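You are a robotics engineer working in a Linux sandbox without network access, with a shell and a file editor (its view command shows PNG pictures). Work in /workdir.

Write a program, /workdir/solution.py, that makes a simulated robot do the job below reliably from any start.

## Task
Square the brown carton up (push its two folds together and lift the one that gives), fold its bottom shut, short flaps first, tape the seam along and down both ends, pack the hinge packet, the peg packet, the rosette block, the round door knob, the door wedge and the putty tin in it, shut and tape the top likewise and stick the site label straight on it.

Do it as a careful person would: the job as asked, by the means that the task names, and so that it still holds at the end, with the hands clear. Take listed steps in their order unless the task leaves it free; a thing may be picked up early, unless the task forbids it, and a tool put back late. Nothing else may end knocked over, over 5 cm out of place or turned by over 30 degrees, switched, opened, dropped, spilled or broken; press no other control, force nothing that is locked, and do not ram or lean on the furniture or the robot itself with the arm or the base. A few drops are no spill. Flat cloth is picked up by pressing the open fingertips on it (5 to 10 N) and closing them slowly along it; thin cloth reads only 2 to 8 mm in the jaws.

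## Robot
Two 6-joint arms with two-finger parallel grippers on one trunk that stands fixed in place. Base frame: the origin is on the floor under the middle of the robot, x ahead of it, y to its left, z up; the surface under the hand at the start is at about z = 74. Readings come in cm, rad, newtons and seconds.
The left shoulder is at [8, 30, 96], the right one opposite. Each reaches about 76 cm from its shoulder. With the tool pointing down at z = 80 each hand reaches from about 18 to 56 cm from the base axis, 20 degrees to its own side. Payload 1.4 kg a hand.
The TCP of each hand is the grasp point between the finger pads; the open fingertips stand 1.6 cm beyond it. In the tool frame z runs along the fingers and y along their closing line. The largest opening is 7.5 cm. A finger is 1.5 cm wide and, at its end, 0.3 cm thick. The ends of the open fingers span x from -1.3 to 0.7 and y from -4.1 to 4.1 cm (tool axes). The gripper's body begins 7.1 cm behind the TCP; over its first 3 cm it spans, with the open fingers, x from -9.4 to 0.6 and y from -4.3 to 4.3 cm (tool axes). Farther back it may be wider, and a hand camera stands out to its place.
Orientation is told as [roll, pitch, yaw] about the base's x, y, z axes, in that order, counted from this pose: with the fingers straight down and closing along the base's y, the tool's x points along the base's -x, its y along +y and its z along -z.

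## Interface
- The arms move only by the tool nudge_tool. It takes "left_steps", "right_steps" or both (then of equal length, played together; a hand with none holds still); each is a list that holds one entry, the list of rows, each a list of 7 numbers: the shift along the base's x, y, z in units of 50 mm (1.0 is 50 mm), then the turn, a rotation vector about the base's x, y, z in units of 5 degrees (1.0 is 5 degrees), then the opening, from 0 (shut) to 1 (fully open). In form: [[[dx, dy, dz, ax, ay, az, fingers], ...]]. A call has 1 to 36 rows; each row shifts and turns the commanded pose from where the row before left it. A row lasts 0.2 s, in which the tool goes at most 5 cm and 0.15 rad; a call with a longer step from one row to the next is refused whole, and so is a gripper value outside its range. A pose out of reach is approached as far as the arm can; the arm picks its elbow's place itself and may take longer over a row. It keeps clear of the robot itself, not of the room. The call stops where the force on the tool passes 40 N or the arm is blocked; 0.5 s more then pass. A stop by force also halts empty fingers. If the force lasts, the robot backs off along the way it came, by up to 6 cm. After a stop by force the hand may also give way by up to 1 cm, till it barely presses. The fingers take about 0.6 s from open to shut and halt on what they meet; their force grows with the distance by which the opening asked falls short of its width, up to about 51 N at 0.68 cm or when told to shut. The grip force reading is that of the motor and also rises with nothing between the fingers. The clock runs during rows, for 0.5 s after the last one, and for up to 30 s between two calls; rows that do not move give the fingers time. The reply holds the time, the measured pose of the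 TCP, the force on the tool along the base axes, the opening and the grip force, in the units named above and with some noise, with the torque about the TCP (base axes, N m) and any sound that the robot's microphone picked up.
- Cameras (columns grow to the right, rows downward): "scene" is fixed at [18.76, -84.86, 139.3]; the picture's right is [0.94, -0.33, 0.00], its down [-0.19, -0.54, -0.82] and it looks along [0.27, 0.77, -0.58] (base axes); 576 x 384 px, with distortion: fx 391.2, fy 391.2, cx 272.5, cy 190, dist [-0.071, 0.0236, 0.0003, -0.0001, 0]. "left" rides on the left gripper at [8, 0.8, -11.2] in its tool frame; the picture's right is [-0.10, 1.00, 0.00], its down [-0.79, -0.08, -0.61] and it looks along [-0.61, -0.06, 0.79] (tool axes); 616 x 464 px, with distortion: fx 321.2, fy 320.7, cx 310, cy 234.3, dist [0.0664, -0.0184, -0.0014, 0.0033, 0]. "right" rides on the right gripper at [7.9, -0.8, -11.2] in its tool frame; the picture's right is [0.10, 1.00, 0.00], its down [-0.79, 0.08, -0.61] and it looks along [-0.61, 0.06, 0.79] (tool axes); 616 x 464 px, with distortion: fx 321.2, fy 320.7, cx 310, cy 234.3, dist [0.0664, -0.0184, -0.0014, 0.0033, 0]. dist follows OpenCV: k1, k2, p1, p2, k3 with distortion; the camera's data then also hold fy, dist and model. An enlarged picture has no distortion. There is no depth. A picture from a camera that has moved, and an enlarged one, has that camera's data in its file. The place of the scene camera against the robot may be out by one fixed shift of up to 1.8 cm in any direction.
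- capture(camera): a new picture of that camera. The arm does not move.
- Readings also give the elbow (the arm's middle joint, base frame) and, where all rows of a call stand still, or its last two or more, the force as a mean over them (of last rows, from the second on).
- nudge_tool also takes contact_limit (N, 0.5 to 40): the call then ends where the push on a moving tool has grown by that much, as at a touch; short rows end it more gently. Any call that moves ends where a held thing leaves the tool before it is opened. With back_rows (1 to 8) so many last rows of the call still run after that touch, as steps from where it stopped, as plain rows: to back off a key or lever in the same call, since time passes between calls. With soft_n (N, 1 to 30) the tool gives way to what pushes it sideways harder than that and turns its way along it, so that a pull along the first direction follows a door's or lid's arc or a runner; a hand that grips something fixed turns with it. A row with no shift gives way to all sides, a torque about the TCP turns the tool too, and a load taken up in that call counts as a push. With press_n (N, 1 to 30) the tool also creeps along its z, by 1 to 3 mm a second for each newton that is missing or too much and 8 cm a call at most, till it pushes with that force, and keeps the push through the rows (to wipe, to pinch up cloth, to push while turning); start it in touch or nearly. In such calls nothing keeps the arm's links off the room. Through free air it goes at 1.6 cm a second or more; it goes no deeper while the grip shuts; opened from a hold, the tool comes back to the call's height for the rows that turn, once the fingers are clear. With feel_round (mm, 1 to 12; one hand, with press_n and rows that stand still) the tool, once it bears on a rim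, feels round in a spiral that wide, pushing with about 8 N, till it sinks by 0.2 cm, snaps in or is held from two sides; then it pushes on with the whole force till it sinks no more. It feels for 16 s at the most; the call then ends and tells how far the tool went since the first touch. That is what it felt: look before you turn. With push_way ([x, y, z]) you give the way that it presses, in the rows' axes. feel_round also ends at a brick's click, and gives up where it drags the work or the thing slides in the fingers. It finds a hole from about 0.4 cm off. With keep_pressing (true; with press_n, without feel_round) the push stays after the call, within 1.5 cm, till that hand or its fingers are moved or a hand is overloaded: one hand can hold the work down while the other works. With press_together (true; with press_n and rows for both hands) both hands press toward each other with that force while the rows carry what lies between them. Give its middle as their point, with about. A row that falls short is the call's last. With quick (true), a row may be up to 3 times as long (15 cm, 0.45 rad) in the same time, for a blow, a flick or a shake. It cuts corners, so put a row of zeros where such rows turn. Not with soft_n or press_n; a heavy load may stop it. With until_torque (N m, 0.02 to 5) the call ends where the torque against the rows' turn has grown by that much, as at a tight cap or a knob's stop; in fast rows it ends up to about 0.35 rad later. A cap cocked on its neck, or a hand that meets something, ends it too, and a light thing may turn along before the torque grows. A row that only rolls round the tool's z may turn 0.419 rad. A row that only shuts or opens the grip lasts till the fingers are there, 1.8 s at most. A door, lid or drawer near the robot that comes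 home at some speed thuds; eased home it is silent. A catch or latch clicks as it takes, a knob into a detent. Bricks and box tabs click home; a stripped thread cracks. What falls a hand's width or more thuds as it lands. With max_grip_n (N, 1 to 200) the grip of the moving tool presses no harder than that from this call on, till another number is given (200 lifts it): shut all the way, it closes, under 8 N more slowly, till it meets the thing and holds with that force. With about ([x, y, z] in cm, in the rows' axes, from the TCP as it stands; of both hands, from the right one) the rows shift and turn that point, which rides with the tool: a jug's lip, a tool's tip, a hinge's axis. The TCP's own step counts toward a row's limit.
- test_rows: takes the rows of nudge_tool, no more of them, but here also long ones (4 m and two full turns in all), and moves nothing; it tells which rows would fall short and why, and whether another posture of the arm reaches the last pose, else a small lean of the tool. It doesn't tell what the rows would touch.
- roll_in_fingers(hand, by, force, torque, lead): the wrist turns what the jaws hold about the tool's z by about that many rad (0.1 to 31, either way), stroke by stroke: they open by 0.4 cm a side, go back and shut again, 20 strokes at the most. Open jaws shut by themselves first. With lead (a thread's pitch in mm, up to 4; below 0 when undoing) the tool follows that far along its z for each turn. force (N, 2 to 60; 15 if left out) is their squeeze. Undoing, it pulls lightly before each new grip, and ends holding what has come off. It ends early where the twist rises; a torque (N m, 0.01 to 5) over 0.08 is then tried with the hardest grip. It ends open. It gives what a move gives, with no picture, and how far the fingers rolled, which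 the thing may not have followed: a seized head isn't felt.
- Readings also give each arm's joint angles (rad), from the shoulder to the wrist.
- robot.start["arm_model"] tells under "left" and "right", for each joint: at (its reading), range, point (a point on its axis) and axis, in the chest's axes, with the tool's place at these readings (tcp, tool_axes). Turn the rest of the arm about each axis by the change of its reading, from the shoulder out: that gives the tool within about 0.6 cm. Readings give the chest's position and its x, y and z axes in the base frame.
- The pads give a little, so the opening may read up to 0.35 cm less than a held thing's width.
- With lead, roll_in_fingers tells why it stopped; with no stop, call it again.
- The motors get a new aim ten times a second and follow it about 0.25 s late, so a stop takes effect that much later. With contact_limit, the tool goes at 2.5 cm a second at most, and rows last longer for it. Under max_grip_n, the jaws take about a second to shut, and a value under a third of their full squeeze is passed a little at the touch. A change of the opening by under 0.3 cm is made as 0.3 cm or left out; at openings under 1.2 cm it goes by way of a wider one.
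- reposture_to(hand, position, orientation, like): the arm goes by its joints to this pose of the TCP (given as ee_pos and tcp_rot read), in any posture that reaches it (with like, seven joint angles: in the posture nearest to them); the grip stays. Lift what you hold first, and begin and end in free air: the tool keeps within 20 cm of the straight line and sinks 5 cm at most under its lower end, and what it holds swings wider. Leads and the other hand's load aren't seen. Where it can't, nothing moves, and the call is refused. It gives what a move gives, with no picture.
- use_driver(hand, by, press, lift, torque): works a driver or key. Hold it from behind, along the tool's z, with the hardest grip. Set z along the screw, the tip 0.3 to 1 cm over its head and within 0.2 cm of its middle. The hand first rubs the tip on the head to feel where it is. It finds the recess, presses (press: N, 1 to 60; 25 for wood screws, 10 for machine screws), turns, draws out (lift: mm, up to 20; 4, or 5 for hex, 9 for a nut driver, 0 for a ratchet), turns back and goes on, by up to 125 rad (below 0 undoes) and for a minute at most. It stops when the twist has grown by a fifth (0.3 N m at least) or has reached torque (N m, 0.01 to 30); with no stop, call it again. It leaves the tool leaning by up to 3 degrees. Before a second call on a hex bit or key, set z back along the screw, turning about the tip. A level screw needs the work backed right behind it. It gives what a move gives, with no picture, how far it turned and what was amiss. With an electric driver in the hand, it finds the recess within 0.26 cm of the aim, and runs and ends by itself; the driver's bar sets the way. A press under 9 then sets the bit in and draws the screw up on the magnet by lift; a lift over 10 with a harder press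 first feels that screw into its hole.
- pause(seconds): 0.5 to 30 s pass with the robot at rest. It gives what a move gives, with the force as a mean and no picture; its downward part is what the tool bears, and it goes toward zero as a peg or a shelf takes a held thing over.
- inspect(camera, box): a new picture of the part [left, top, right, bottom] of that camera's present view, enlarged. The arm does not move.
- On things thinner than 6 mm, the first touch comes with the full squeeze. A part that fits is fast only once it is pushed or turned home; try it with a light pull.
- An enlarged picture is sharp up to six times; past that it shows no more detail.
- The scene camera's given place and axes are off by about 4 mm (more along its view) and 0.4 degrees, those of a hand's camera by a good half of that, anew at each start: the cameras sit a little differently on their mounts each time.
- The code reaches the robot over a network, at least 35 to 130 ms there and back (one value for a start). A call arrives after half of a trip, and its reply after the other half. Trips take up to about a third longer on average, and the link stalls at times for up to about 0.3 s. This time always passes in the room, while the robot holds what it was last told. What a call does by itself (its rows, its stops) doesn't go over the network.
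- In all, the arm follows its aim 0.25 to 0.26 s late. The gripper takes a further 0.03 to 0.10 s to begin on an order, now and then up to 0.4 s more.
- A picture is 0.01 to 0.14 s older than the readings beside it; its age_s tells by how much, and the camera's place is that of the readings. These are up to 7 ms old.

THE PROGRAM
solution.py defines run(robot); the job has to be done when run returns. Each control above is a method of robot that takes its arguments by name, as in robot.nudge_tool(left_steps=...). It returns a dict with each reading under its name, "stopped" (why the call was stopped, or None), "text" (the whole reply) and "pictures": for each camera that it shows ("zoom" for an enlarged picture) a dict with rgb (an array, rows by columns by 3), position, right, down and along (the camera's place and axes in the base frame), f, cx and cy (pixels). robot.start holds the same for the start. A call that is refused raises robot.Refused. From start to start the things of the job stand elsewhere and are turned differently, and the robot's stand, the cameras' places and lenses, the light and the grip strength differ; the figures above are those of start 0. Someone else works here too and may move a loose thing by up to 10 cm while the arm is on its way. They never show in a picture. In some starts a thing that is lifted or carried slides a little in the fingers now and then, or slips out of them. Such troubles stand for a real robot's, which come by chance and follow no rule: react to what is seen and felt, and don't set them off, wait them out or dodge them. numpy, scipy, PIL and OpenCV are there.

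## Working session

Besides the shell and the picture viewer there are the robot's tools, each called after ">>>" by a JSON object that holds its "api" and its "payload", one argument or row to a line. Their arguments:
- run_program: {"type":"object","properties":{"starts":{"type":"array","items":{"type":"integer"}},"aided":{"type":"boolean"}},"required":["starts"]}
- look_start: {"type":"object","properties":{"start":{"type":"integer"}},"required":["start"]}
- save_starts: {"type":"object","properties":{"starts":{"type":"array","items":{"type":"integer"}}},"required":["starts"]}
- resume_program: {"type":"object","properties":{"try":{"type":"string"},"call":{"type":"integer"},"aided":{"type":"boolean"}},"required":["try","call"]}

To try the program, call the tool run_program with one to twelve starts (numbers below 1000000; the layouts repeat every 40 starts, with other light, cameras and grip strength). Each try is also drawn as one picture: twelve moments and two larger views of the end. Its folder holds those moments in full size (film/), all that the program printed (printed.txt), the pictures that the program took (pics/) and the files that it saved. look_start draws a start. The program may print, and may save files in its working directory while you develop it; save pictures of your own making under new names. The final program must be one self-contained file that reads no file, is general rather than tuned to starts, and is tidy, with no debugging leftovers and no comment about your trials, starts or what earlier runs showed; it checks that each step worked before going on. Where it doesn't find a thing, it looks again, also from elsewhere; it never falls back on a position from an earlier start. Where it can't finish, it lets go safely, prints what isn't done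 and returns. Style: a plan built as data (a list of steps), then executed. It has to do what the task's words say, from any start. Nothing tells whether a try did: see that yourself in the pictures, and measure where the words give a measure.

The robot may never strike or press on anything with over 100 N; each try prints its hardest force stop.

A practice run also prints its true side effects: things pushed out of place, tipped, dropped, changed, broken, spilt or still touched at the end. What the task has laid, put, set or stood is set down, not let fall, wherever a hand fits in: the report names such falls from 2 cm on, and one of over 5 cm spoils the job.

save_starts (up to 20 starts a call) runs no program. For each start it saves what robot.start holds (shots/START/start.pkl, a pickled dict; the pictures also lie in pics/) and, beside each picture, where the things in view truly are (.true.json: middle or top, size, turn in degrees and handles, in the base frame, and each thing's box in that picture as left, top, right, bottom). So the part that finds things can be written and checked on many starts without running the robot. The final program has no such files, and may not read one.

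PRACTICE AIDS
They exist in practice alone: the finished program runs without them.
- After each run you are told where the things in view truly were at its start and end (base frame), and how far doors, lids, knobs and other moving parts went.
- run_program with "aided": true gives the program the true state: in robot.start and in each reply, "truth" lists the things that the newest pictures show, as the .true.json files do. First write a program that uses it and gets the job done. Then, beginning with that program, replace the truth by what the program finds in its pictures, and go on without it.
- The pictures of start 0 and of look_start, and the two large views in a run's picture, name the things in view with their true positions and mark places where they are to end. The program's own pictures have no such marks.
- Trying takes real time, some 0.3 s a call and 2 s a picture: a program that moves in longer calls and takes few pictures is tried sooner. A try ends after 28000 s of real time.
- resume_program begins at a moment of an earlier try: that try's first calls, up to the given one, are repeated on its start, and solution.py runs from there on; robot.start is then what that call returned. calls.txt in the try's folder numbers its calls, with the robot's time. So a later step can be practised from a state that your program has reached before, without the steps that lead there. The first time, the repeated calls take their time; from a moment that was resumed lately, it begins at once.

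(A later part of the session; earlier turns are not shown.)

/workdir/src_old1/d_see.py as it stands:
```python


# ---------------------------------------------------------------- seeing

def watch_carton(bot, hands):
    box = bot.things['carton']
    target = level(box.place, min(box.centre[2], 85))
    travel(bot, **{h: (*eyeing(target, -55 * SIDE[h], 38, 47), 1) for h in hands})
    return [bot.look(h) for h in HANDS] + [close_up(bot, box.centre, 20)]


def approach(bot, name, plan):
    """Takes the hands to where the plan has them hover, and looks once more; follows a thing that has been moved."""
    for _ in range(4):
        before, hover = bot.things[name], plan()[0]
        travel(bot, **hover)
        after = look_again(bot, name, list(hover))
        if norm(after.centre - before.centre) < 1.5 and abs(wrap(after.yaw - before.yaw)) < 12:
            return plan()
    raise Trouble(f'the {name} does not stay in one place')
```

```bash
cd /workdir; cat src/e_carton.py; cat src/y_mend.py
```

```text
# ---------------------------------------------------------------- making up the carton

def reach(hand, poses):
    return min(joints(hand, *pose[:2])[1] for pose in poses)


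def first_in_reach(hand, options, poses_of):
    """The first option whose poses are well within reach, or else the best one."""
    return max(options, key=lambda option: min(0.15, reach(hand, poses_of(option))))


def squaring_place(bot):
    """Where the flat carton leaves the right hand room beside the feeder and the left one room before the robot."""
    flat = bot.things['carton']
    least = max(45.0, bot.known['edges'][0] + 16.7 + 7 * sin(max(flat.yaw, 0)))
    return vec(max(flat.place[0], least), min(flat.place[1], max(1.0, bot.things['feeder'].centre[1] + 39)), TABLE)


def shove_right(bot):
    """Two left fingertips push the flat carton by its left fold, on a curve that takes out some of its turn."""
    def plan():
        flat, blocks = bot.things['carton'], blocks_of(bot, 'carton')
        fold = flat.place + (LONG + SHORT + 1.3) * flat.axes[:, 1] + 0.3 * Z

        def merit(option):
            p, R = option
            return min(0.3, *(room(body('left', joints('left', p + up * Z, R)[0], 6), blocks) for up in (0, 2, 4))) + \
                10 * min(0.1, reach('left', [(p + 5 * Z, R)]))

        tools = [turn(Z, flat.yaw) @ turn(X, roll) @ rpy(0, 0, -90) for roll in (-20, -12, -5)]
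        p, R = max(((tip(fold + aside * flat.axes[:, 2], R), R) for aside in (0, 1, -1) for R in tools), key=merit)
        return dict(left=(p + 5 * Z, R, 0.8)), flat, p, R

    _, flat, p, R = approach(bot, 'carton', plan)
    bot.go('left', (p,), step=1.2, settle=2)
    way, place, yaw = [], flat.place, flat.yaw
    while place[1] > squaring_place(bot)[1] + 0.5:
        place, yaw = place - turn(Z, yaw) @ Y, yaw - np.clip(yaw, -0.8, 0.8)
        F = turn(Z, yaw - flat.yaw)
        way.append((place + F @ (p - 0.7 * flat.axes[:, 1] - flat.place), F @ R))
    show(bot, 'low', ['left']); bot.look('right')
    bot.go('left', *way, step=1, settle=1)
    show(bot, 'far', ['left']); bot.look('right'); spy(bot, 'far')
    bot.go('left', (bot.left.aim[0] + Y + 5 * Z,))
    bot.things['carton'] = flat.but(place=place, yaw=yaw)


def shove_ahead(bot):
    """A left fingertip pushes the flat carton away from the robot by the middle of its near edge."""
    def plan():
        flat = bot.things['carton']
        R = turn(Z, flat.yaw) @ turn(Y, -8) @ rpy(0, 0, -90)
        p = tip(flat.place + (WALL + FLAP + 1.5) * flat.axes[:, 2] + 0.4 * Z, R)
        return dict(left=(p + 5 * Z, R, 1)), flat, p

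    _, flat, p = approach(bot, 'carton', plan)
    ahead, distance = -flat.axes[:, 2], squaring_place(bot)[0] - flat.place[0]
    bot.go('left', (None, None, 0), (p,), step=1.2, settle=2)
    show(bot, 'low', ['left'])
    bot.go('left', (p + (distance + 1.2) * ahead,), step=1, settle=1)
    show(bot, 'far', ['left']); bot.look('right'); spy(bot, 'far')
    bot.go('left', (p + distance * ahead + 5 * Z,), step=2)
    bot.things['carton'] = flat.but(place=flat.place + distance * ahead)


def bring_carton(bot):
    """Slides the flat carton to where both hands have room to work on it."""
    for _ in range(7):
        ahead, right = np.abs(squaring_place(bot) - bot.things['carton'].place)[:2]
        if ahead < 1.2 and right < 3.8:
            return
        (shove_ahead if right < 3 else shove_right)(bot)
        find(bot, 'carton')
    raise Trouble('the flat carton is out of the way of the hands')


def prong(flat, angle, R, depth, push=0.0, down=0.0):
    """The pose at which the lower of the open right fingers bears the right fold, raised by an angle."""
    right = -flat.axes[:, 1]
    up, out = right * cos(angle) + Z * sin(angle), right * sin(angle) - Z * cos(angle)
    hinge = flat.place + (LONG + SHORT * sin(flat.skew)) * right + CARD * Z
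    corner = hinge + CARD * out + 2 * SHORT * up + 2 * flat.axes[:, 2]
    slope = max(angle, 60)
    return tip(corner - depth * (right * cos(slope) + Z * sin(slope)) + 2.5 * R[:, 1], R), R, 5 / 7.5, -push * right - down * Z


def on_ledge(flat, lean, out, z):
    """The pose of the shut left fingers at the ledge where the lower long flap of the flat carton stands out."""
    R = turn(Z, flat.yaw) @ turn(Y, -lean) @ rpy(0, 0, -90)
    p = flat.place - (1.5 + SHORT * sin(flat.skew)) * flat.axes[:, 1] + (WALL + FLAP + 0.15 + out) * flat.axes[:, 2]
    return tip(level(p, z), R), R


def press_ledge(bot, flat):
    """From a touch of the table: goes in just over the lower flap till it meets the upper one, presses down and leans back."""
    def stage(lean, out, z, push=NONE):
        return *on_ledge(flat, lean, out, table + z), 0, push

    table, height = bot.left.tips()[2], 0.68
    for _ in range(4):
        bot.go('left', stage(18, 1.3, 0.8), stage(18, 0.9, height), step=0.5, settle=2)
        bot.go('left', stage(18, -0.7, height), step=0.5)
        note('ledge', table - TABLE, bot.left.tips()[2] - table)
        bot.go('left', stage(18, -0.7, 0.35, -5 * Z), step=0.3)
        sunk = bot.left.tips()[2] - table
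        note('pressed', sunk)
        if 0.08 < sunk < 0.55:
            return bot.go('left', stage(33, -0.8, 0.4, -10 * Z - 2 * flat.axes[:, 2]), turn_step=0.07)
        height -= np.sign(sunk - 0.3) * 0.17
        bot.go('left', stage(18, -0.3, 1.6), stage(18, 1.3, 1.6), step=0.8)
    raise Trouble('the fingertip does not find the edge of the lower flap')


def square_up(bot):
    """Pushes the right fold of the flat carton toward the left one, lifts it and bends the walls past square.

    A left fingertip holds the other side down, by the ledge where the lower long flap stands out.
    """
    def plan():
        flat = bot.things['carton']
        right, start = -flat.axes[:, 1], 90 + flat.skew
        forks = [turn(Z, flat.yaw) @ turn(X, 30) @ rpy(0, pitch) for pitch in range(-12, -56, -6)]
        RR = first_in_reach('right', forks, lambda R: [prong(flat, angle, R, 2.2) for angle in (40, 90, 139)])
        fold = prong(flat, start, RR, 0.2 + start / 20)[0]
        return dict(left=(*on_ledge(flat, 18, 1.3, TABLE + 6), 1), right=(fold + 1.5 * right + 6 * Z, RR, 1)), flat, fold

    hover, flat, fold = approach(bot, 'carton', plan)
    right, start, R = -flat.axes[:, 1], 90 + flat.skew, hover['right'][1]
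    beside, touch = fold + 1.5 * right, (None, None, None, -3 * Z)
    bot.move([(*hover['left'][:2], 0), on_ledge(flat, 18, 1.3, TABLE + 1)], [(*hover['right'][:2], 5 / 7.5), (beside + Z,)], step=1.2, settle=1)
    bot.move([on_ledge(flat, 18, 1.3, TABLE), touch], [(beside - 0.3 * Z,), touch], step=0.4, rest=1)
    low = (bot.right.pose()[0][2] - fold[2] + 0.15) * Z
    note('low', low[2], np.degrees(np.arcsin(R[0, 2])))
    press_ledge(bot, flat)
    bot.go('right', (beside + low, None, None, NONE), (fold + low,), (None, None, None, -4 * right), step=0.6)
    note('at fold', bot.right.pose()[0] - fold - low)
    rising = [prong(flat, angle, R, 0.2 + angle / 20, 4.5 - angle / 25) for angle in line(start, 40, 5)]
    bot.go('right', *[(p + low, *rest) for p, *rest in rising], step=0.8)
    spy(bot, '40')
    bot.go('right', *[prong(flat, angle, R, 2.2, 2.5) for angle in (55, 72, 90)], step=1.5)
    spy(bot, '90')
    bot.go('right', *[prong(flat, angle, R, 2.2, 2, down) for angle, down in ((105, 1), (120, 2), (132, 4), (139, 5))], step=1.5, rest=2)
    spy(bot, '139')
    bot.go('right', *[prong(flat, angle, R, 2.2) for angle in (125, 110, 95, 80)], step=1)
    p = prong(flat, 72, R, 1.2)[0]
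    bot.move([(None, None, None, NONE), on_ledge(flat, 33, 1.5, TABLE + 3.5), on_ledge(flat, 33, 2, TABLE + 12)],
             [(p,), (p + 3 * right + 5 * Z,)], step=2)
    bot.things['carton'] = flat.but(place=flat.place + (SHORT * sin(flat.skew) + 1.5) * right, skew=-10.0)
    require(find(bot, 'carton', 'skew').skew > -30, 'the carton has not stayed open')


def pinch(bot, *hands):
    """Shuts the fingers on a flap; where they halt early, they get a second and a third go."""
    for _ in range(3):
        bot.move(**{h: [(None, None, 0)] for h in hands}, rest=2)
        loose = [h for h in hands if bot.arm[h].opening > 0.6]
        if not loose:
            break
        note('loose', bot.left.opening, bot.right.opening)
        bot.move(**{h: [(None, None, min(1, bot.arm[h].opening / 7.5 + 0.15))] for h in loose}, rest=1)
    require(all(0.1 < bot.arm[h].opening < 1.2 for h in hands), 'a flap is not in the fingers')


def stand_up(bot):
    """Takes the lying carton by the flap of its roof, swings it upright clear of the table and stands it at the work place."""
    box, place = bot.things['carton'], bot.known['work place']
    up, along, toward = box.axes.T
    depth = WALL + 0.35 if box.lower[0] > 45 else WALL + FLAP + 0.15
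    start = box.centre + (SHORT + 0.1) * (up * cos(box.skew) + along * sin(box.skew)) + 10.9 * toward
    end = place + (SHORT + 0.1) * turn(Z, box.skew) @ X

    def poses(hand, bearing):
        def stage(angle, lift):
            share = max(0, angle - 20) / 70
            F = turn(Z, box.yaw * (1 - share)) @ turn(Y, max(angle, 20))
            height = TABLE + (10.9 + depth) * sin(angle) + (start[2] - TABLE) * cos(angle) + lift
            p = level((start - 1.5 * toward) * (1 - share) + end * share, height)
            return p + 4 * side * F @ Y, frame(F @ vec(cos(bearing), -side * sin(bearing), 0), side * F @ Z)

        side = SIDE[hand]
        at, (p, R) = (start + 4 * side * along, stage(0, 0)[1]), stage(90, -0.3)
        return dict(hover=[(at[0] + 4.8 * toward, at[1])], at=[at, (at[0] + 2 * Z, at[1]), stage(16, 1.2)],
                    swing=[stage(angle, 2.5) for angle in (26, 45, 60, 75, 90)], down=[(p, R)],
                    away=[(p + vec(-0.7, 2 * side, 5), turn(Y, -20) @ R), (p + vec(-10, 16 * side, 7), turn(Y, -25) @ R)])

    def merit(option):
        hand, way = option[0], poses(*option)
        free = min(clearance(bot, hand, pose, 5, blocks_of(bot, 'carton'), -1) for pose in way['hover'] + way['at'])
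        return min(0.12, reach(hand, sum(way.values(), []))) + 0.1 * min(0.8, free) - abs(option[1] - 50) / 5000

    hand, bearing = max(((h, bearing) for h in HANDS for bearing in (40, 50, 60)), key=merit)
    way = poses(hand, bearing)
    note('grip', hand, bearing, merit((hand, bearing)))
    travel(bot, **{hand: (*way['hover'][0], 0.7)})
    bot.go(hand, way['at'][0], step=2)
    spy(bot, 'at')
    bot.go(hand, (*way['at'][1], 0.45), way['at'][2], step=1, rest=1)
    pinch(bot, hand)
    spy(bot, 'pinch')
    bot.arm[hand].hold('carton')
    bot.go(hand, *way['swing'], step=2, rest=2)
    spy(bot, 'hang')
    bot.go(hand, *way['down'], step=0.8, settle=1)
    spy(bot, 'down')
    bot.arm[hand].hold(None)
    bot.go(hand, (None, None, 0.8), rest=3)
    bot.go(hand, *way['away'], step=1.5)
    bot.things['carton'] = box.but(place=place, yaw=0.0, pitch=0.0)
    find(bot, 'carton', 'skew')


def true_up(bot):
    """Pinches both short flaps, racks the walls past square and back, and breaks the creases of these flaps."""
    box, place = bot.things['carton'], bot.known['work place']
    height = box.centre[2] + 10.6

    def grip(hand, place, yaw, skew, up=0.0):
        return level(place + turn(Z, yaw) @ Y * LONG * SIDE[hand], height + up), rpy(0, -33, yaw + skew)

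    def bent(hand, roll):
        (p, R), F = grip(hand, place, 0, 0), turn(X, roll)
        crease = level(p, box.centre[2] + WALL - 0.2)
        return crease + F @ (p - crease), F @ R

    travel(bot, **{h: (*grip(h, box.place, box.yaw, box.skew, 6), 1) for h in HANDS})
    bot.both(lambda h: [grip(h, box.place, box.yaw, box.skew)], step=2.5)
    pinch(bot, *HANDS)
    bot.both(lambda h: [grip(h, place, -15, 45)])
    spy(bot, 'racked')
    bot.both(lambda h: [(*grip(h, place, 0, 0), 0, -2.5 * Z)], settle=0)
    for side in (1, -1):
        bot.both(lambda h: [bent(h, side * angle * (1 if SIDE[h] == side else 0.7)) for angle in (14, 28, 40, 20, 0)], step=1.5)
        spy(bot, 'creased')
    bot.both(lambda h: [(None, None, 0.6, NONE)], rest=2)
    bot.both(lambda h: [grip(h, place, 0, 0, 6)])
    bot.things['carton'] = box.but(place=place, yaw=0.0, skew=0.0, upper=(15, 15, 0, 0))
    require(abs(find(bot, 'carton', 'skew').skew) < 9, 'the carton is not square')


def fold_short_flaps(bot, depth, hold):
    """Folds both short flaps at once, far enough past shut that they spring back to lie level."""
    box = bot.things['carton']

    def stage(hand, angle, push=0.0, away=0.0):
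        out = box.axes[:, 1] * SIDE[hand]
        R = end_on(out, np.interp(angle, [0, 90, 130, 160], [50, 45, 35, 12]))
        face = out * cos(angle) + Z * sin(angle)
        p = box.centre + out * (LONG + 0.15 + away) + Z * (WALL - 0.2) + 6.2 * (Z * cos(angle) - out * sin(angle))
        return tip(p, R), R, 1, -push * face

    travel(bot, **{h: stage(h, 0, away=3)[:3] for h in HANDS})
    bot.both(lambda h: [stage(h, angle, 5.5 * min(1, angle / 45)) for angle in np.linspace(10, depth, 10)], step=1.5)
    bot.wait(hold)
    spy(bot, 'over')
    bot.both(lambda h: [stage(h, angle) for angle in (130, 110, 90, 70, 45)], step=1.5)
    bot.things['carton'] = box.but(upper=(88, 88, 0, 0))
    require(min(find(bot, 'carton', 'skew', 'short flaps').upper[:2]) > 60, 'the short flaps have sprung back')
    bot.things['carton'], bot.known['taped'] = bot.things['carton'].but(upper=(90, 90, 0, 0)), False


def fold_long_flaps(bot):
    """Bends both long flaps by their ends. The right fingers come to lie on the near flap, which frees the left hand
    to straddle the seam and hold both flaps shut."""
    box = bot.things['carton']
    goal = box.but(place=taping_place(bot), yaw=0.0, skew=0.0, upper=[90] * 4)
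    shift = goal.place + 1.2 * X - box.place

    def stage(hand, angle, opening, push=0.0, share=1.0, back=0.0, up=0.0, roll=None, tilt=0.0):
        F = turn(Z, box.yaw + (goal.yaw - box.yaw) * share)
        out, side = F @ Y * SIDE[hand], -F @ X * SIDE[hand]
        lean, end, radius = {'left': (72, 9.8, 5.6), 'right': (60, 8.5, 6.0)}[hand]
        face = side * cos(angle) + Z * sin(angle)
        R = turn(np.cross(side, Z), angle if roll is None else roll) @ end_on(out, lean + tilt)
        R = turn(Z, SIDE[hand] * max(0, -SIDE[hand] * heading(F @ X) - 3)) @ R
        p = box.centre + shift * share + Z * (WALL + 0.15) + side * SHORT + out * (end + back)
        p = p + (radius + up) * (Z * cos(angle) - side * sin(angle)) + CARD / 2 * face
        return tip(p, R), R, opening / 7.5, -push * face

    def straddle(angle, push=0.0, up=0.0):
        half, R = np.interp(angle, [66, 90], [3.75, 2.7]), turn(Y, np.interp(angle, [62, 80], [-7, 0])) @ end_on(Y, 40)
        p = goal.centre + vec(0, 8.5, WALL + CARD + (SHORT + 0.1 - half) * cos(angle) / sin(angle) + up)
        return tip(p, R), R, half / 3.75, -push * Z

    start = 38 * (max(box.upper[2:]) > 20)
    travel(bot, **{h: stage(h, start, 6, share=0, back=4, up=2 * (not start), roll=max(start, 15 * (h == 'right')))[:3] for h in HANDS})
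    bot.both(lambda h: [stage(h, start, 6, share=0)], settle=1)
    pinch(bot, *HANDS)
    bot.things['carton'] = goal.but(upper=(90, 90, 45, 45))
    spy(bot, 'pinch')
    bot.both(lambda h: [stage(h, max(angle, start), 0, push, share) for angle, push, share in
                        ((0, 0, 0.4), (12, 4, 0.5), (24, 6, 0.6), (36, 6, 0.8), (48, 5, 1))], step=1.5)
    spy(bot, '48')
    if max(bot.left.opening, bot.right.opening) > 0.75:
        bot.things['carton'] = goal.but(upper=(75, 75, 10, 10))
        raise Trouble('a short flap stands in the way of the long ones')
    bot.go('left', stage('left', 58, 0, 7, roll=56), stage('left', 68, 0, 8, roll=58), step=1.5)
    spy(bot, 'near')
    bot.go('right', stage('right', 56, 0, 7), stage('right', 63, 0, 10), step=1.5)
    spy(bot, 'trap')
    bot.move([stage('left', 63, 1.0, roll=56), stage('left', 63, 1.0, back=3, roll=50, tilt=2)], [stage('right', 63, 0, 13)], step=1.2)
    spy(bot, 'out')
    bot.go('left', stage('left', 35, 3, back=3, up=4, roll=15, tilt=-15), straddle(60, up=4.8), step=3)
    bot.go('left', straddle(60, up=1.2), straddle(62, 6), straddle(66, 15), step=1)
    spy(bot, 'straddle'); note('   height', bot.left.tips() - goal.centre - (WALL + CARD) * Z, bot.right.opening)
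    require(bot.left.tips()[2] > goal.centre[2] + WALL + CARD + 0.2, 'the fingers have missed a long flap')
    bot.go('right', stage('right', 63, 0.9, 2), stage('right', 63, 0.9, back=4.5), stage('right', 50, 0.9, back=6, up=3, tilt=-8), step=1.5)
    spy(bot, 'right out')
    bot.go('left', straddle(73, 15), straddle(81, 16), straddle(90, 19), step=1)
    bot.things['carton'] = goal
    looks = (watch(bot, 'carton', ['right'], aside) for aside in (0, 25, -25))
    require(any(refit(bot, 'carton', views, ['skew'], least=0.05) for views in looks), 'the long flaps are not shut')


# ---------------------------------------------------------------- putting things right after trouble

def withdraw(bot, arm):
    """Takes the push off a hand and draws it back along its fingers, then upward till it is clear of all things."""
    (p, R), opening = arm.aim, max(arm.grip, 0.25) * (not arm.holds)
    way = [(p - 3 * R[:, 2] * (not arm.holds) + up * Z, R) for up in range(1, 25, 2)]
    way = [pose for pose in way if joints(arm.hand, *pose)[1] > -0.05]
    free = [clearance(bot, arm.hand, pose, 7.5 * opening, blocks_of(bot), -1) > 2 for pose in [(p, R), *way]]
    bot.go(arm.hand, (None, None, opening, NONE), rest=2)
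    if way and not free[0]:
        bot.go(arm.hand, *way[:(free + [True]).index(True)], step=1.5)


def let_go(bot, keep=None):
    """Sets down what the hands hold, but for one thing to keep, and takes them clear of the work."""
    bot.wait(1)
    for name, place in bot.lost.items():
        if name in SIZES:
            bot.things[name] = Thing((24, 24, 30) if name == 'gun' else (12, 12, 8), place, name=name)
    for arm in (bot.right, bot.left):
        if arm.holds in {'carton', 'label'} - {keep}:
            arm.hold(None)
        withdraw(bot, arm)
    if bot.right.holds == 'gun':
        lay_gun_by(bot)
    if bot.left.holds:
        set_down(bot, *bot.known['taken'])
    travel(bot, **{h: (*posture(h, REST), bot.arm[h].idle()) for h in HANDS})


def recover(bot):
    """Frees the hands, then finds out how the carton stands and where anything that has slipped out lies."""
    let_go(bot, keep='label')
    for name in list(bot.lost):
        if name in SIZES:
            require(search(bot, name, HANDS, 40), f'the {name} is not found')
        del bot.lost[name]
    if 'carton' in bot.things:
        box = bot.things['carton']
        if box.upper[2] > 20 and not bot.known['taped']:
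            bot.things['carton'] = box.but(upper=(90, 90, 48, 48))
        find(bot, 'carton', 'skew')
```

```bash
cd /workdir; cat src/d_see.py src/d_fit.py
```

```text
# ---------------------------------------------------------------- finding the things

CELL, FAINT = 0.4, -0.07
AHEAD, ACROSS = np.arange(12, 80, CELL), np.arange(-76, 76, CELL)
BENDS = {'skew': vec(15, 0, 0, 0, 0), 'short flaps': vec(0, 20, 20, 0, 0), 'long flaps': vec(0, 0, 0, 15, 15)}


def table_tones(views):
    """The tones of the table in one camera's pictures: of all that lies on it, it is the plainest."""
    grid = sheet(line(40, 66, 27), line(-45, 60, 100), TABLE)
    seen = np.vstack([tones(view.sample(view.rgb, grid))[view.sample(view.free, grid) > 250] for view in views])
    middle = np.median(seen[seen[:, 1] - seen[:, 2] < np.median(seen[:, 1] - seen[:, 2])], 0)
    for _ in range(3):
        middle = np.median(seen[norm(seen[:, 1:] - middle[1:]) < 0.07], 0)
    return middle


def best_fit(guesses, views, spread, others):
    """The best fit from several first guesses, each in the pictures that show it best; none may lie in another thing."""
    faces, best = [other.shape()[0] for other in others], (guesses[0], -1.0)
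    for guess in guesses:
        probe = Probe(guess)
        ranked = sorted(views, key=lambda view: -probe.weights(guess, view, faces)[0].sum() / norm(guess.centre - view.eye))
        thing, merit = fit(guess, ranked[:5], spread, others)
        if merit > best[1] and all(other.block().distance(level(thing.centre, TABLE + 0.3)) > 0 for other in others):
            best = thing, merit
    return best


class Survey:
    """Pictures of the whole table, merged into views from above."""

    def __init__(self, views):
        self.views, self.tops = views, {}

    def from_above(self, height):
        """The tones that most pictures agree on at a height, on a level grid; not a number where none shows it."""
        if height not in self.tops:
            grid, layers = sheet(AHEAD, ACROSS, TABLE + height), []
            for view in self.views:
                shown = (norm(grid - view.eye) < 3 * (view.eye[2] - TABLE - height)) & (view.sample(view.free, grid) > 250)
                layers.append(np.where(shown[..., None], tones(view.sample(view.rgb, grid)) - view.table, np.nan))
            self.tops[height] = np.ma.median(np.ma.masked_invalid(layers), 0).filled(np.nan)
        return self.tops[height]

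    def edges(self):
        """How near the table comes to the robot, and how far it goes to the right and to the left."""
        def onset(strip, count):
            return np.argmax(np.convolve(strip, [1] * 8 + [-1] * 8, 'same')[:count])

        bare = np.nan_to_num(likeness(self.from_above(0), 'table'), nan=-1) > 0
        front = np.mean([AHEAD[onset(bare[:, np.abs(ACROSS - y) < 10].mean(1), 75)] for y in (-35, 35)])
        strip = bare[(AHEAD > front + 2) & (AHEAD < 70)].mean(0)
        return front, ACROSS[onset(strip, 85)], ACROSS[-1 - onset(strip[::-1], 70)]

    def patches(self, height, paint, size, allowed):
        """The middles of the patches that best suit a paint, the best one first."""
        like = np.nan_to_num(likeness(self.from_above(height), paint), nan=-1).astype(np.float32)
        like, grid = cv2.GaussianBlur(like, (0, 0), size / 3 / CELL) - 3 * ~allowed, sheet(AHEAD, ACROSS, TABLE)
        for _ in range(4):
            middle = grid[np.unravel_index(like.argmax(), like.shape)]
            like[norm(grid - middle) < size + 2] = -9
            yield middle

    def guesses(self, name, allowed):
        """For each likely place of a thing, the ways in which it may lie there."""
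        if name == 'carton':
            return ([Carton(p, 8, -90, -88)] for p in self.patches(0, 'card', 22, allowed))
        if name == 'gun':
            return ([Thing(SIZES[name], p - turn(Z, yaw) @ ROLL, yaw, name=name) for yaw in range(0, 360, 90)]
                    for p in self.patches(4, 'orange', 9, allowed))
        if name == 'feeder':
            return ([Thing(SIZES[name], p, yaw, name=name) for yaw in (-20, 15)]
                    for p in self.patches(7.5, 'white', 8, allowed & (ACROSS < -15) & (AHEAD < 70)[:, None]))
        return ([Thing(SIZES[name], p, yaw, name=name) for yaw in range(0, TURNS[name], 90) or [0]]
                for p in self.patches(2.3, SHAPES[name][0][2][0], 4, allowed))

    def seek(self, name, others, edges, near=NONE, within=np.inf):
        """Finds a thing on the table by its paint; returns it with the merit of its fit."""
        grid, (front, right, left) = sheet(AHEAD, ACROSS, TABLE), edges
        x, y = grid[..., 0], grid[..., 1]
        allowed = np.all([x > front, x < 77, y > right, y < left, norm(grid - level(near, TABLE)) < within]
                         + [other.block().distance(grid) > 0.5 for other in others], 0)
        fits = []
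        for guesses in self.guesses(name, allowed):
            fits.append(best_fit(guesses, self.views, [2, 2, 25 * bool(TURNS.get(name, 1))], others))
            if fits[-1][1] > 0.1:
                break
        return max(fits, key=lambda found: found[1])


def others_than(bot, name):
    return [thing for other, thing in bot.things.items() if other != name]


def look_round(bot, hands, shift):
    """New pictures of the whole table, from those postures of the survey, shifted a little, that are free."""
    views = []
    for degrees in SURVEY:
        poses = {h: posture(h, np.add(degrees, [shift, 0, -abs(shift), 0, 0, 0])) for h in hands}
        poses = {h: (*pose, bot.arm[h].idle()) for h, pose in poses.items() if clearance(bot, h, pose, 7.5, blocks_of(bot)) > 3}
        if poses:
            travel(bot, **poses)
            views += [bot.look(h) for h in poses]
    travel(bot, **{h: (*posture(h, REST), bot.arm[h].idle()) for h in hands})
    return views


def take_stock(bot):
    """Finds the edges of the table and all things of the job."""
    survey = Survey(bot.known['survey'])
    edges = bot.known['edges'] = survey.edges()
    bot.known['work place'] = vec(np.clip(edges[0] + 11, 39, 45), 0, TABLE)
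    for name in ('carton', 'gun', 'feeder', *ITEMS):
        bot.things.pop(name, None)
        for shift in (0, -12, 10):
            survey = Survey(survey.views + look_round(bot, HANDS, shift)) if shift else survey
            thing, merit = survey.seek(name, others_than(bot, name), edges)
            seen(bot, name, thing, merit)
            if merit > 0:
                break
        require(merit > FAINT, f'the {name} is not found')
        bot.things[name] = thing
    del bot.known['survey']


def play_of(box, bends):
    """By how much the skew and the upper flaps of the carton may differ from what is expected. Tape keeps it from skewing."""
    play = sum((BENDS[bend] for bend in bends), np.r_[0, 4 * (box.upper < 80)] * (box.skew > -80))
    return play * np.r_[box.lower[0] < 45, np.ones(4)]


def refit(bot, name, views, bends=(), guess=None, least=0.0):
    """Looks for a thing where it is expected and, since it may have been moved, round about. True if it is there."""
    guess, others, turns = guess or bot.things[name], others_than(bot, name), bool(TURNS.get(name, 1))
    give = play_of(guess, bends) if name == 'carton' else [6 * (name in ITEMS)]
    spreads = ((1.5, 6), (5, 16)) if least >= 0 else ((1.5, 6),)
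    thing, merit = max((best_fit([guess], views, np.r_[shift, shift, angle * turns, give], others) for shift, angle in spreads),
                       key=lambda found: found[1])
    seen(bot, name, thing, merit, views)
    if merit > least:
        bot.things[name] = thing if name == 'carton' else Thing(thing.size, thing.centre, thing.yaw, name=name)
        bot.known['last views'] = views
    return merit > least


def watch(bot, name, hands, aside):
    """Takes the hands to where their cameras see a thing well, and takes a picture with each."""
    thing, blocks, goals = bot.things[name], blocks_of(bot), {}
    target = level(thing.centre, min(thing.centre[2], 85))
    for h in hands:
        if name == 'carton':
            bearing, slope, distance = -55 * SIDE[h], 38, 47
        else:
            bearing, slope, distance = heading(target - vec(6, 30 * SIDE[h], 0)), 60, 36
        options = [(eyeing(target, bearing + aside + 15 * i, slope + 10 * j, distance + 6 * k), i * i + j * j + k * k)
                   for i in range(-2, 3) for j in range(-2, 3) for k in (-1, 0, 1, 2)]
        options.sort(key=lambda option: option[1] + 200 * max(0, 0.1 - joints(h, *option[0])[1]))
        goals[h] = (*max(options[:30], key=lambda option: min(3, clearance(bot, h, option[0], 7.5, blocks)))[0], bot.arm[h].idle())
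    travel(bot, **goals)
    return [bot.look(h) for h in hands]


def find(bot, name, *bends, hands=HANDS):
    """Finds a thing anew: from where it is best seen, then from other sides, then by a search."""
    views = []
    for aside in (0, 25, -25):
        views += watch(bot, name, hands, aside)
        if refit(bot, name, views, bends):
            return bot.things[name]
    if name == 'carton':
        box, before = bot.things[name], bot.known['carton before']
        mishaps = [before, box.but(pitch=-90 - box.pitch), *(box.but(yaw=box.yaw + angle) for angle in (45, 90, -45))]
        found = any(refit(bot, name, views, bends, guess, 0.03) for guess in mishaps)
    else:
        found = search(bot, name, hands, 17)
    require(found or refit(bot, name, views[:len(hands)], bends, least=FAINT), f'the {name} is not found')
    return bot.things[name]


def search(bot, name, hands, within):
    """Looks for a thing round about where it last was. True if it is found."""
    views = []
    for shift in (0, -12):
        views += look_round(bot, hands, shift)
        thing, merit = Survey(views).seek(name, others_than(bot, name), bot.known['edges'], bot.things[name].centre, within)
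        seen(bot, name, thing, merit, views)
        if merit > 0:
            bot.things[name] = thing
            break
    return merit > 0


def approach(bot, name, plan):
    """Takes the hands to where the plan has them hover, and looks once more; follows a thing that has been moved."""
    for _ in range(4):
        before, hover = bot.things[name], plan()[0]
        travel(bot, **hover)
        if not refit(bot, name, [bot.look(h) for h in hover]):
            find(bot, name, hands=list(hover))
            travel(bot, **plan()[0])
        after = bot.things[name]
        if norm(after.centre - before.centre) < 1.5 and abs(wrap(after.yaw - before.yaw, TURNS.get(name, 360) or 1)) < 12:
            return plan()
    raise Trouble(f'the {name} does not stay in one place')


# ---------------------------------------------------------------- fitting shapes to pictures

# Each paint: its tones less those of the table, then how much its brightness, strength and hue may differ.
PAINTS = {'table': (-0.1, 0.001, 0, 0.45, 0.06, 0.07), 'card': (0.0, 0.092, -0.168, 1.1, 0.135, 0.06),
          'blue': (-0.15, -0.35, 0.45, 1.0, 0.35, 0.2), 'green': (-0.3, -0.42, -0.23, 1.0, 0.3, 0.17),
          'mahogany': (-0.15, 0.28, -0.18, 0.9, 0.17, 0.075), 'orange': (-0.25, 0.29, -0.59, 1.0, 0.32, 0.125),
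          'pine': (0.35, 0.09, -0.21, 0.75, 0.135, 0.06), 'red': (-0.2, 0.72, -0.1, 1.0, 0.52, 0.16),
          'black': (-0.85, 0.01, 0.02, 0.5, 0.12, 0.12), 'white': (0.75, -0.06, 0.05, 0.35, 0.18, 0.13)}


def tones(rgb):
    """Brightness, redness and blueness of each pixel, on a scale of logarithms."""
    r, g, b = np.moveaxis(np.log(np.asarray(rgb, np.float32) + 6), -1, 0)
    return np.stack([(r + g + b) / 3, r - g, b - g], -1)


def edge_field(view):
    """Each edge of a picture as a thin line of vectors that tell its strength and twice its direction."""
    image = cv2.GaussianBlur(tones(view.rgb) * np.float32([1, 2, 2]), (0, 0), 1.2)
    dx, dy = (np.int16(cv2.Sobel(image, -1, *order) * 500) for order in ((1, 0), (0, 1)))
    gx, gy = dx.astype(np.float32), dy.astype(np.float32)
    field = np.stack([(gy * gy - gx * gx).sum(-1), (-2 * gx * gy).sum(-1)], -1)
    faint = max(130.0, 2.5 * np.sqrt(np.median(norm(field)[view.free > 0])))
    lines = (cv2.Canny(dx, dy, 0.4 * faint, 0.6 * faint, L2gradient=True) > 0) & (view.free > 0)
    return np.float32(field / (norm(field) + faint ** 2)[..., None] * lines[..., None])


def likeness(tone, paint):
    """From -1 to 1: how well tones, counted from those of the table, suit a paint."""
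    middle, leeway = np.reshape(PAINTS[paint], (2, 3))
    off = (tone - np.float32(middle)) @ np.float32(turn(X, heading(middle[1:])) / leeway)
    return 2 / (1 + (off ** 2).sum(-1) ** 2) - 1


def first_hit(eye, points, faces):
    """How far toward each point the line of sight gets before it meets a face (1: at the point)."""
    rays, sides = points - eye, np.cross(faces - eye, np.roll(faces, -1, 1) - eye)
    within = (rays @ sides.reshape(-1, 3).T).reshape(len(rays), -1, 4)
    normals = np.cross(faces[:, 2] - faces[:, 0], faces[:, 3] - faces[:, 1])
    share = ((faces[:, 0] - eye) * normals).sum(-1) / (rays @ normals.T + 1e-9)
    return np.where(((within >= 0).all(-1) | (within <= 0).all(-1)) & (share > 0), share, np.inf).min(-1)


class Probe:
    """Short strokes on the edges of a thing and spots on its faces, with which pictures are tested for it."""

    def __init__(self, thing):
        faces, edges, paints = thing.shape()
        self.step = np.clip(norm(edges[:, 1] - edges[:, 0]).sum() / 300, 0.8, 2.0)
        counts = np.ceil(norm(edges[:, 1] - edges[:, 0]) / self.step).astype(int)
        self.edge = np.repeat(np.arange(len(edges)), counts)
        self.share = np.concatenate([(np.arange(n) + 0.5) / n for n in counts])[:, None]
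        shares = (0.12, 0.5, 0.88) if len(faces) < 25 else (0.25, 0.75)
        self.blend = np.array([((1 - u) * (1 - v), u * (1 - v), u * v, (1 - u) * v) for u in shares for v in shares])
        self.paints = np.repeat(paints, len(self.blend))
        self.length = (norm(edges[:, 1] - edges[:, 0]) / np.maximum(counts, 1))[self.edge]

    def points(self, thing):
        """The middles of the strokes, a point a little along each, and the spots."""
        faces, edges, _ = thing.shape()
        a, b = edges[self.edge].transpose(1, 0, 2)
        middles = a + (b - a) * self.share
        return np.vstack([middles, middles + (b - a) * 0.02, (self.blend @ faces).reshape(-1, 3)])

    def weights(self, thing, view, others):
        """How much each stroke and spot counts in a picture, and which strokes lie on the thing's outline."""
        faces, n = thing.shape()[0], len(self.edge)
        points = self.points(thing)
        rays = points - view.eye
        shown = first_hit(view.eye, points, np.vstack([faces, *others])) > 1 - 0.1 / norm(rays)
        shown &= view.sample(view.free, points[None])[0] > 0
        across = np.cross(points[n:2 * n] - points[:n], rays[:n])
        seen = norm(across) / (norm(points[n:2 * n] - points[:n]) * norm(rays[:n]) + 1e-9)
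        across *= 0.5 / (norm(across)[:, None] + 1e-9)
        outline = np.any([np.isinf(first_hit(view.eye, points[:n] + s * across, faces)) for s in (1, -1)], 0)
        normals = np.repeat(np.cross(faces[:, 2] - faces[:, 0], faces[:, 3] - faces[:, 1]), len(self.blend), 0)
        area = np.abs((normals * rays[2 * n:]).sum(-1)) / norm(rays[2 * n:])
        return shown[:n] * seen * self.length * np.where(outline, 1, 0.6), shown[2 * n:] * area * self.paints.astype(bool), outline

    def test(self, view, points, blur, strokes, spots):
        """For many placings of the points: how well each chosen stroke meets an edge and each spot its paint."""
        n, width = len(self.edge), max(0.9, blur * view.lens[0, 0] / norm(points[0].mean(0) - view.eye))
        parts = np.array_split(points[:, np.r_[strokes, strokes + n, spots + 2 * n]], len(points) // 40)
        pixels = np.nan_to_num(np.vstack([np.float32(view.project(part)) for part in parts]), nan=-99)
        at, along, spot = np.split(pixels, [len(strokes), 2 * len(strokes)], 1)
        way = (along - at).view(np.complex64)[..., 0] ** 2
        field = view.blurred('edges', width, at) * 2.5 * width
        met = np.clip((field[..., 0] * way.real + field[..., 1] * way.imag) / (np.abs(way) + 1e-12), -0.3, 1)
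        suited = np.zeros(spot.shape[:2])
        for paint in set(self.paints[spots]):
            suited[:, self.paints[spots] == paint] = view.blurred(paint, width, spot[:, self.paints[spots] == paint])
        return met, suited


class Merit(float):
    def __new__(cls, edges, paint, length, dull):
        merit = float.__new__(cls, min(edges - 0.22, (paint - dull) / 2, (length - 8) / 40) + 0.1 * (edges + paint - 1))
        merit.parts = np.round([edges, paint, length], 2)
        return merit


def fit(thing, views, spread, others=(), paint=1.0):
    """Shifts, turns and bends a thing, by about the given spreads, till it best suits the pictures.

    Returns it with its merit, which is above 0 where enough of its outline shows as edges and of its faces in their paint.
    """
    probe, chance, spread = Probe(thing), np.random.default_rng(1), np.r_[spread, np.zeros(8 - len(spread))]
    free, others = np.flatnonzero(spread), [other.shape()[0] for other in others]
    dull = 0.3 if isinstance(thing, Carton) and thing.skew > -80 else 0.45
    crowd = chance.normal(size=(2000, 8)) * spread * chance.choice([0.2, 0.5, 1], (2000, 1))
    best = crowd[0] = np.zeros(8)
    for blur in np.geomspace(np.clip(spread[0] / 3, 0.6, 1.6), 0.1, 13):
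        now, change = thing.varied(best), crowd - best
        base = probe.points(now)
        terms, ways, unit_ = [np.ones(len(crowd))], [base], np.zeros(8)
        for k in free:
            if k < 2:
                terms, ways, unit_[k] = terms + [change[:, k]], ways + [0 * base + np.eye(3)[k]], 1
            else:
                half, whole = (probe.points(now.varied(np.eye(8)[k] * angle)) - base for angle in (20, 40))
                sine, bow = np.tensordot(np.linalg.inv([[sin(a), 1 - cos(a)] for a in (20, 40)]), [half, whole], 1)
                terms, ways = terms + [sin(change[:, k]), 1 - cos(change[:, k])], ways + [sine, bow]
                unit_[k] = 90 / max(norm(sine).max(), 2.0)
        points = np.tensordot(np.float32(terms).T, np.float32(ways), 1)
        edges, faces, totals = np.zeros((len(crowd), 2)), np.zeros(len(crowd)), np.full(3, 1e-6)
        for view in views:
            on_edges, on_faces, outline = probe.weights(now, view, others)
            strokes, spots = np.flatnonzero(on_edges), np.flatnonzero(on_faces * paint)
            if len(strokes):
                met, suited = probe.test(view, points, blur, strokes, spots)
                weights = np.column_stack([on_edges, on_edges * outline])[strokes]
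                edges, faces, totals = edges + met @ weights, faces + suited @ on_faces[spots], totals + [*weights.sum(0), on_faces.sum()]
        score = edges[:, 0] / totals[0] + paint * faces / totals[2] - 0.004 * ((crowd[:, free] / spread[free]) ** 2).sum(1)
        order = np.argsort(-score)
        best, merit = crowd[order[0]], Merit(edges[order[0], 1] / totals[1], (1 + faces[order[0]] / totals[2]) / 2, totals[1], dull)
        steps = chance.normal(size=(300, 8)) * (chance.random((300, 8)) < 0.55) * unit_ * blur * chance.choice([0.3, 0.8, 2], (300, 1))
        steps[:, 4:] += chance.normal(size=(300, 4)) * spread[4:] * (chance.random((300, 4)) < 0.08)
        crowd = np.vstack([crowd[order[:10]], crowd[order[np.int32(chance.exponential(40 * blur, 300)) % 300]] + steps])
    return thing.varied(best), merit
```

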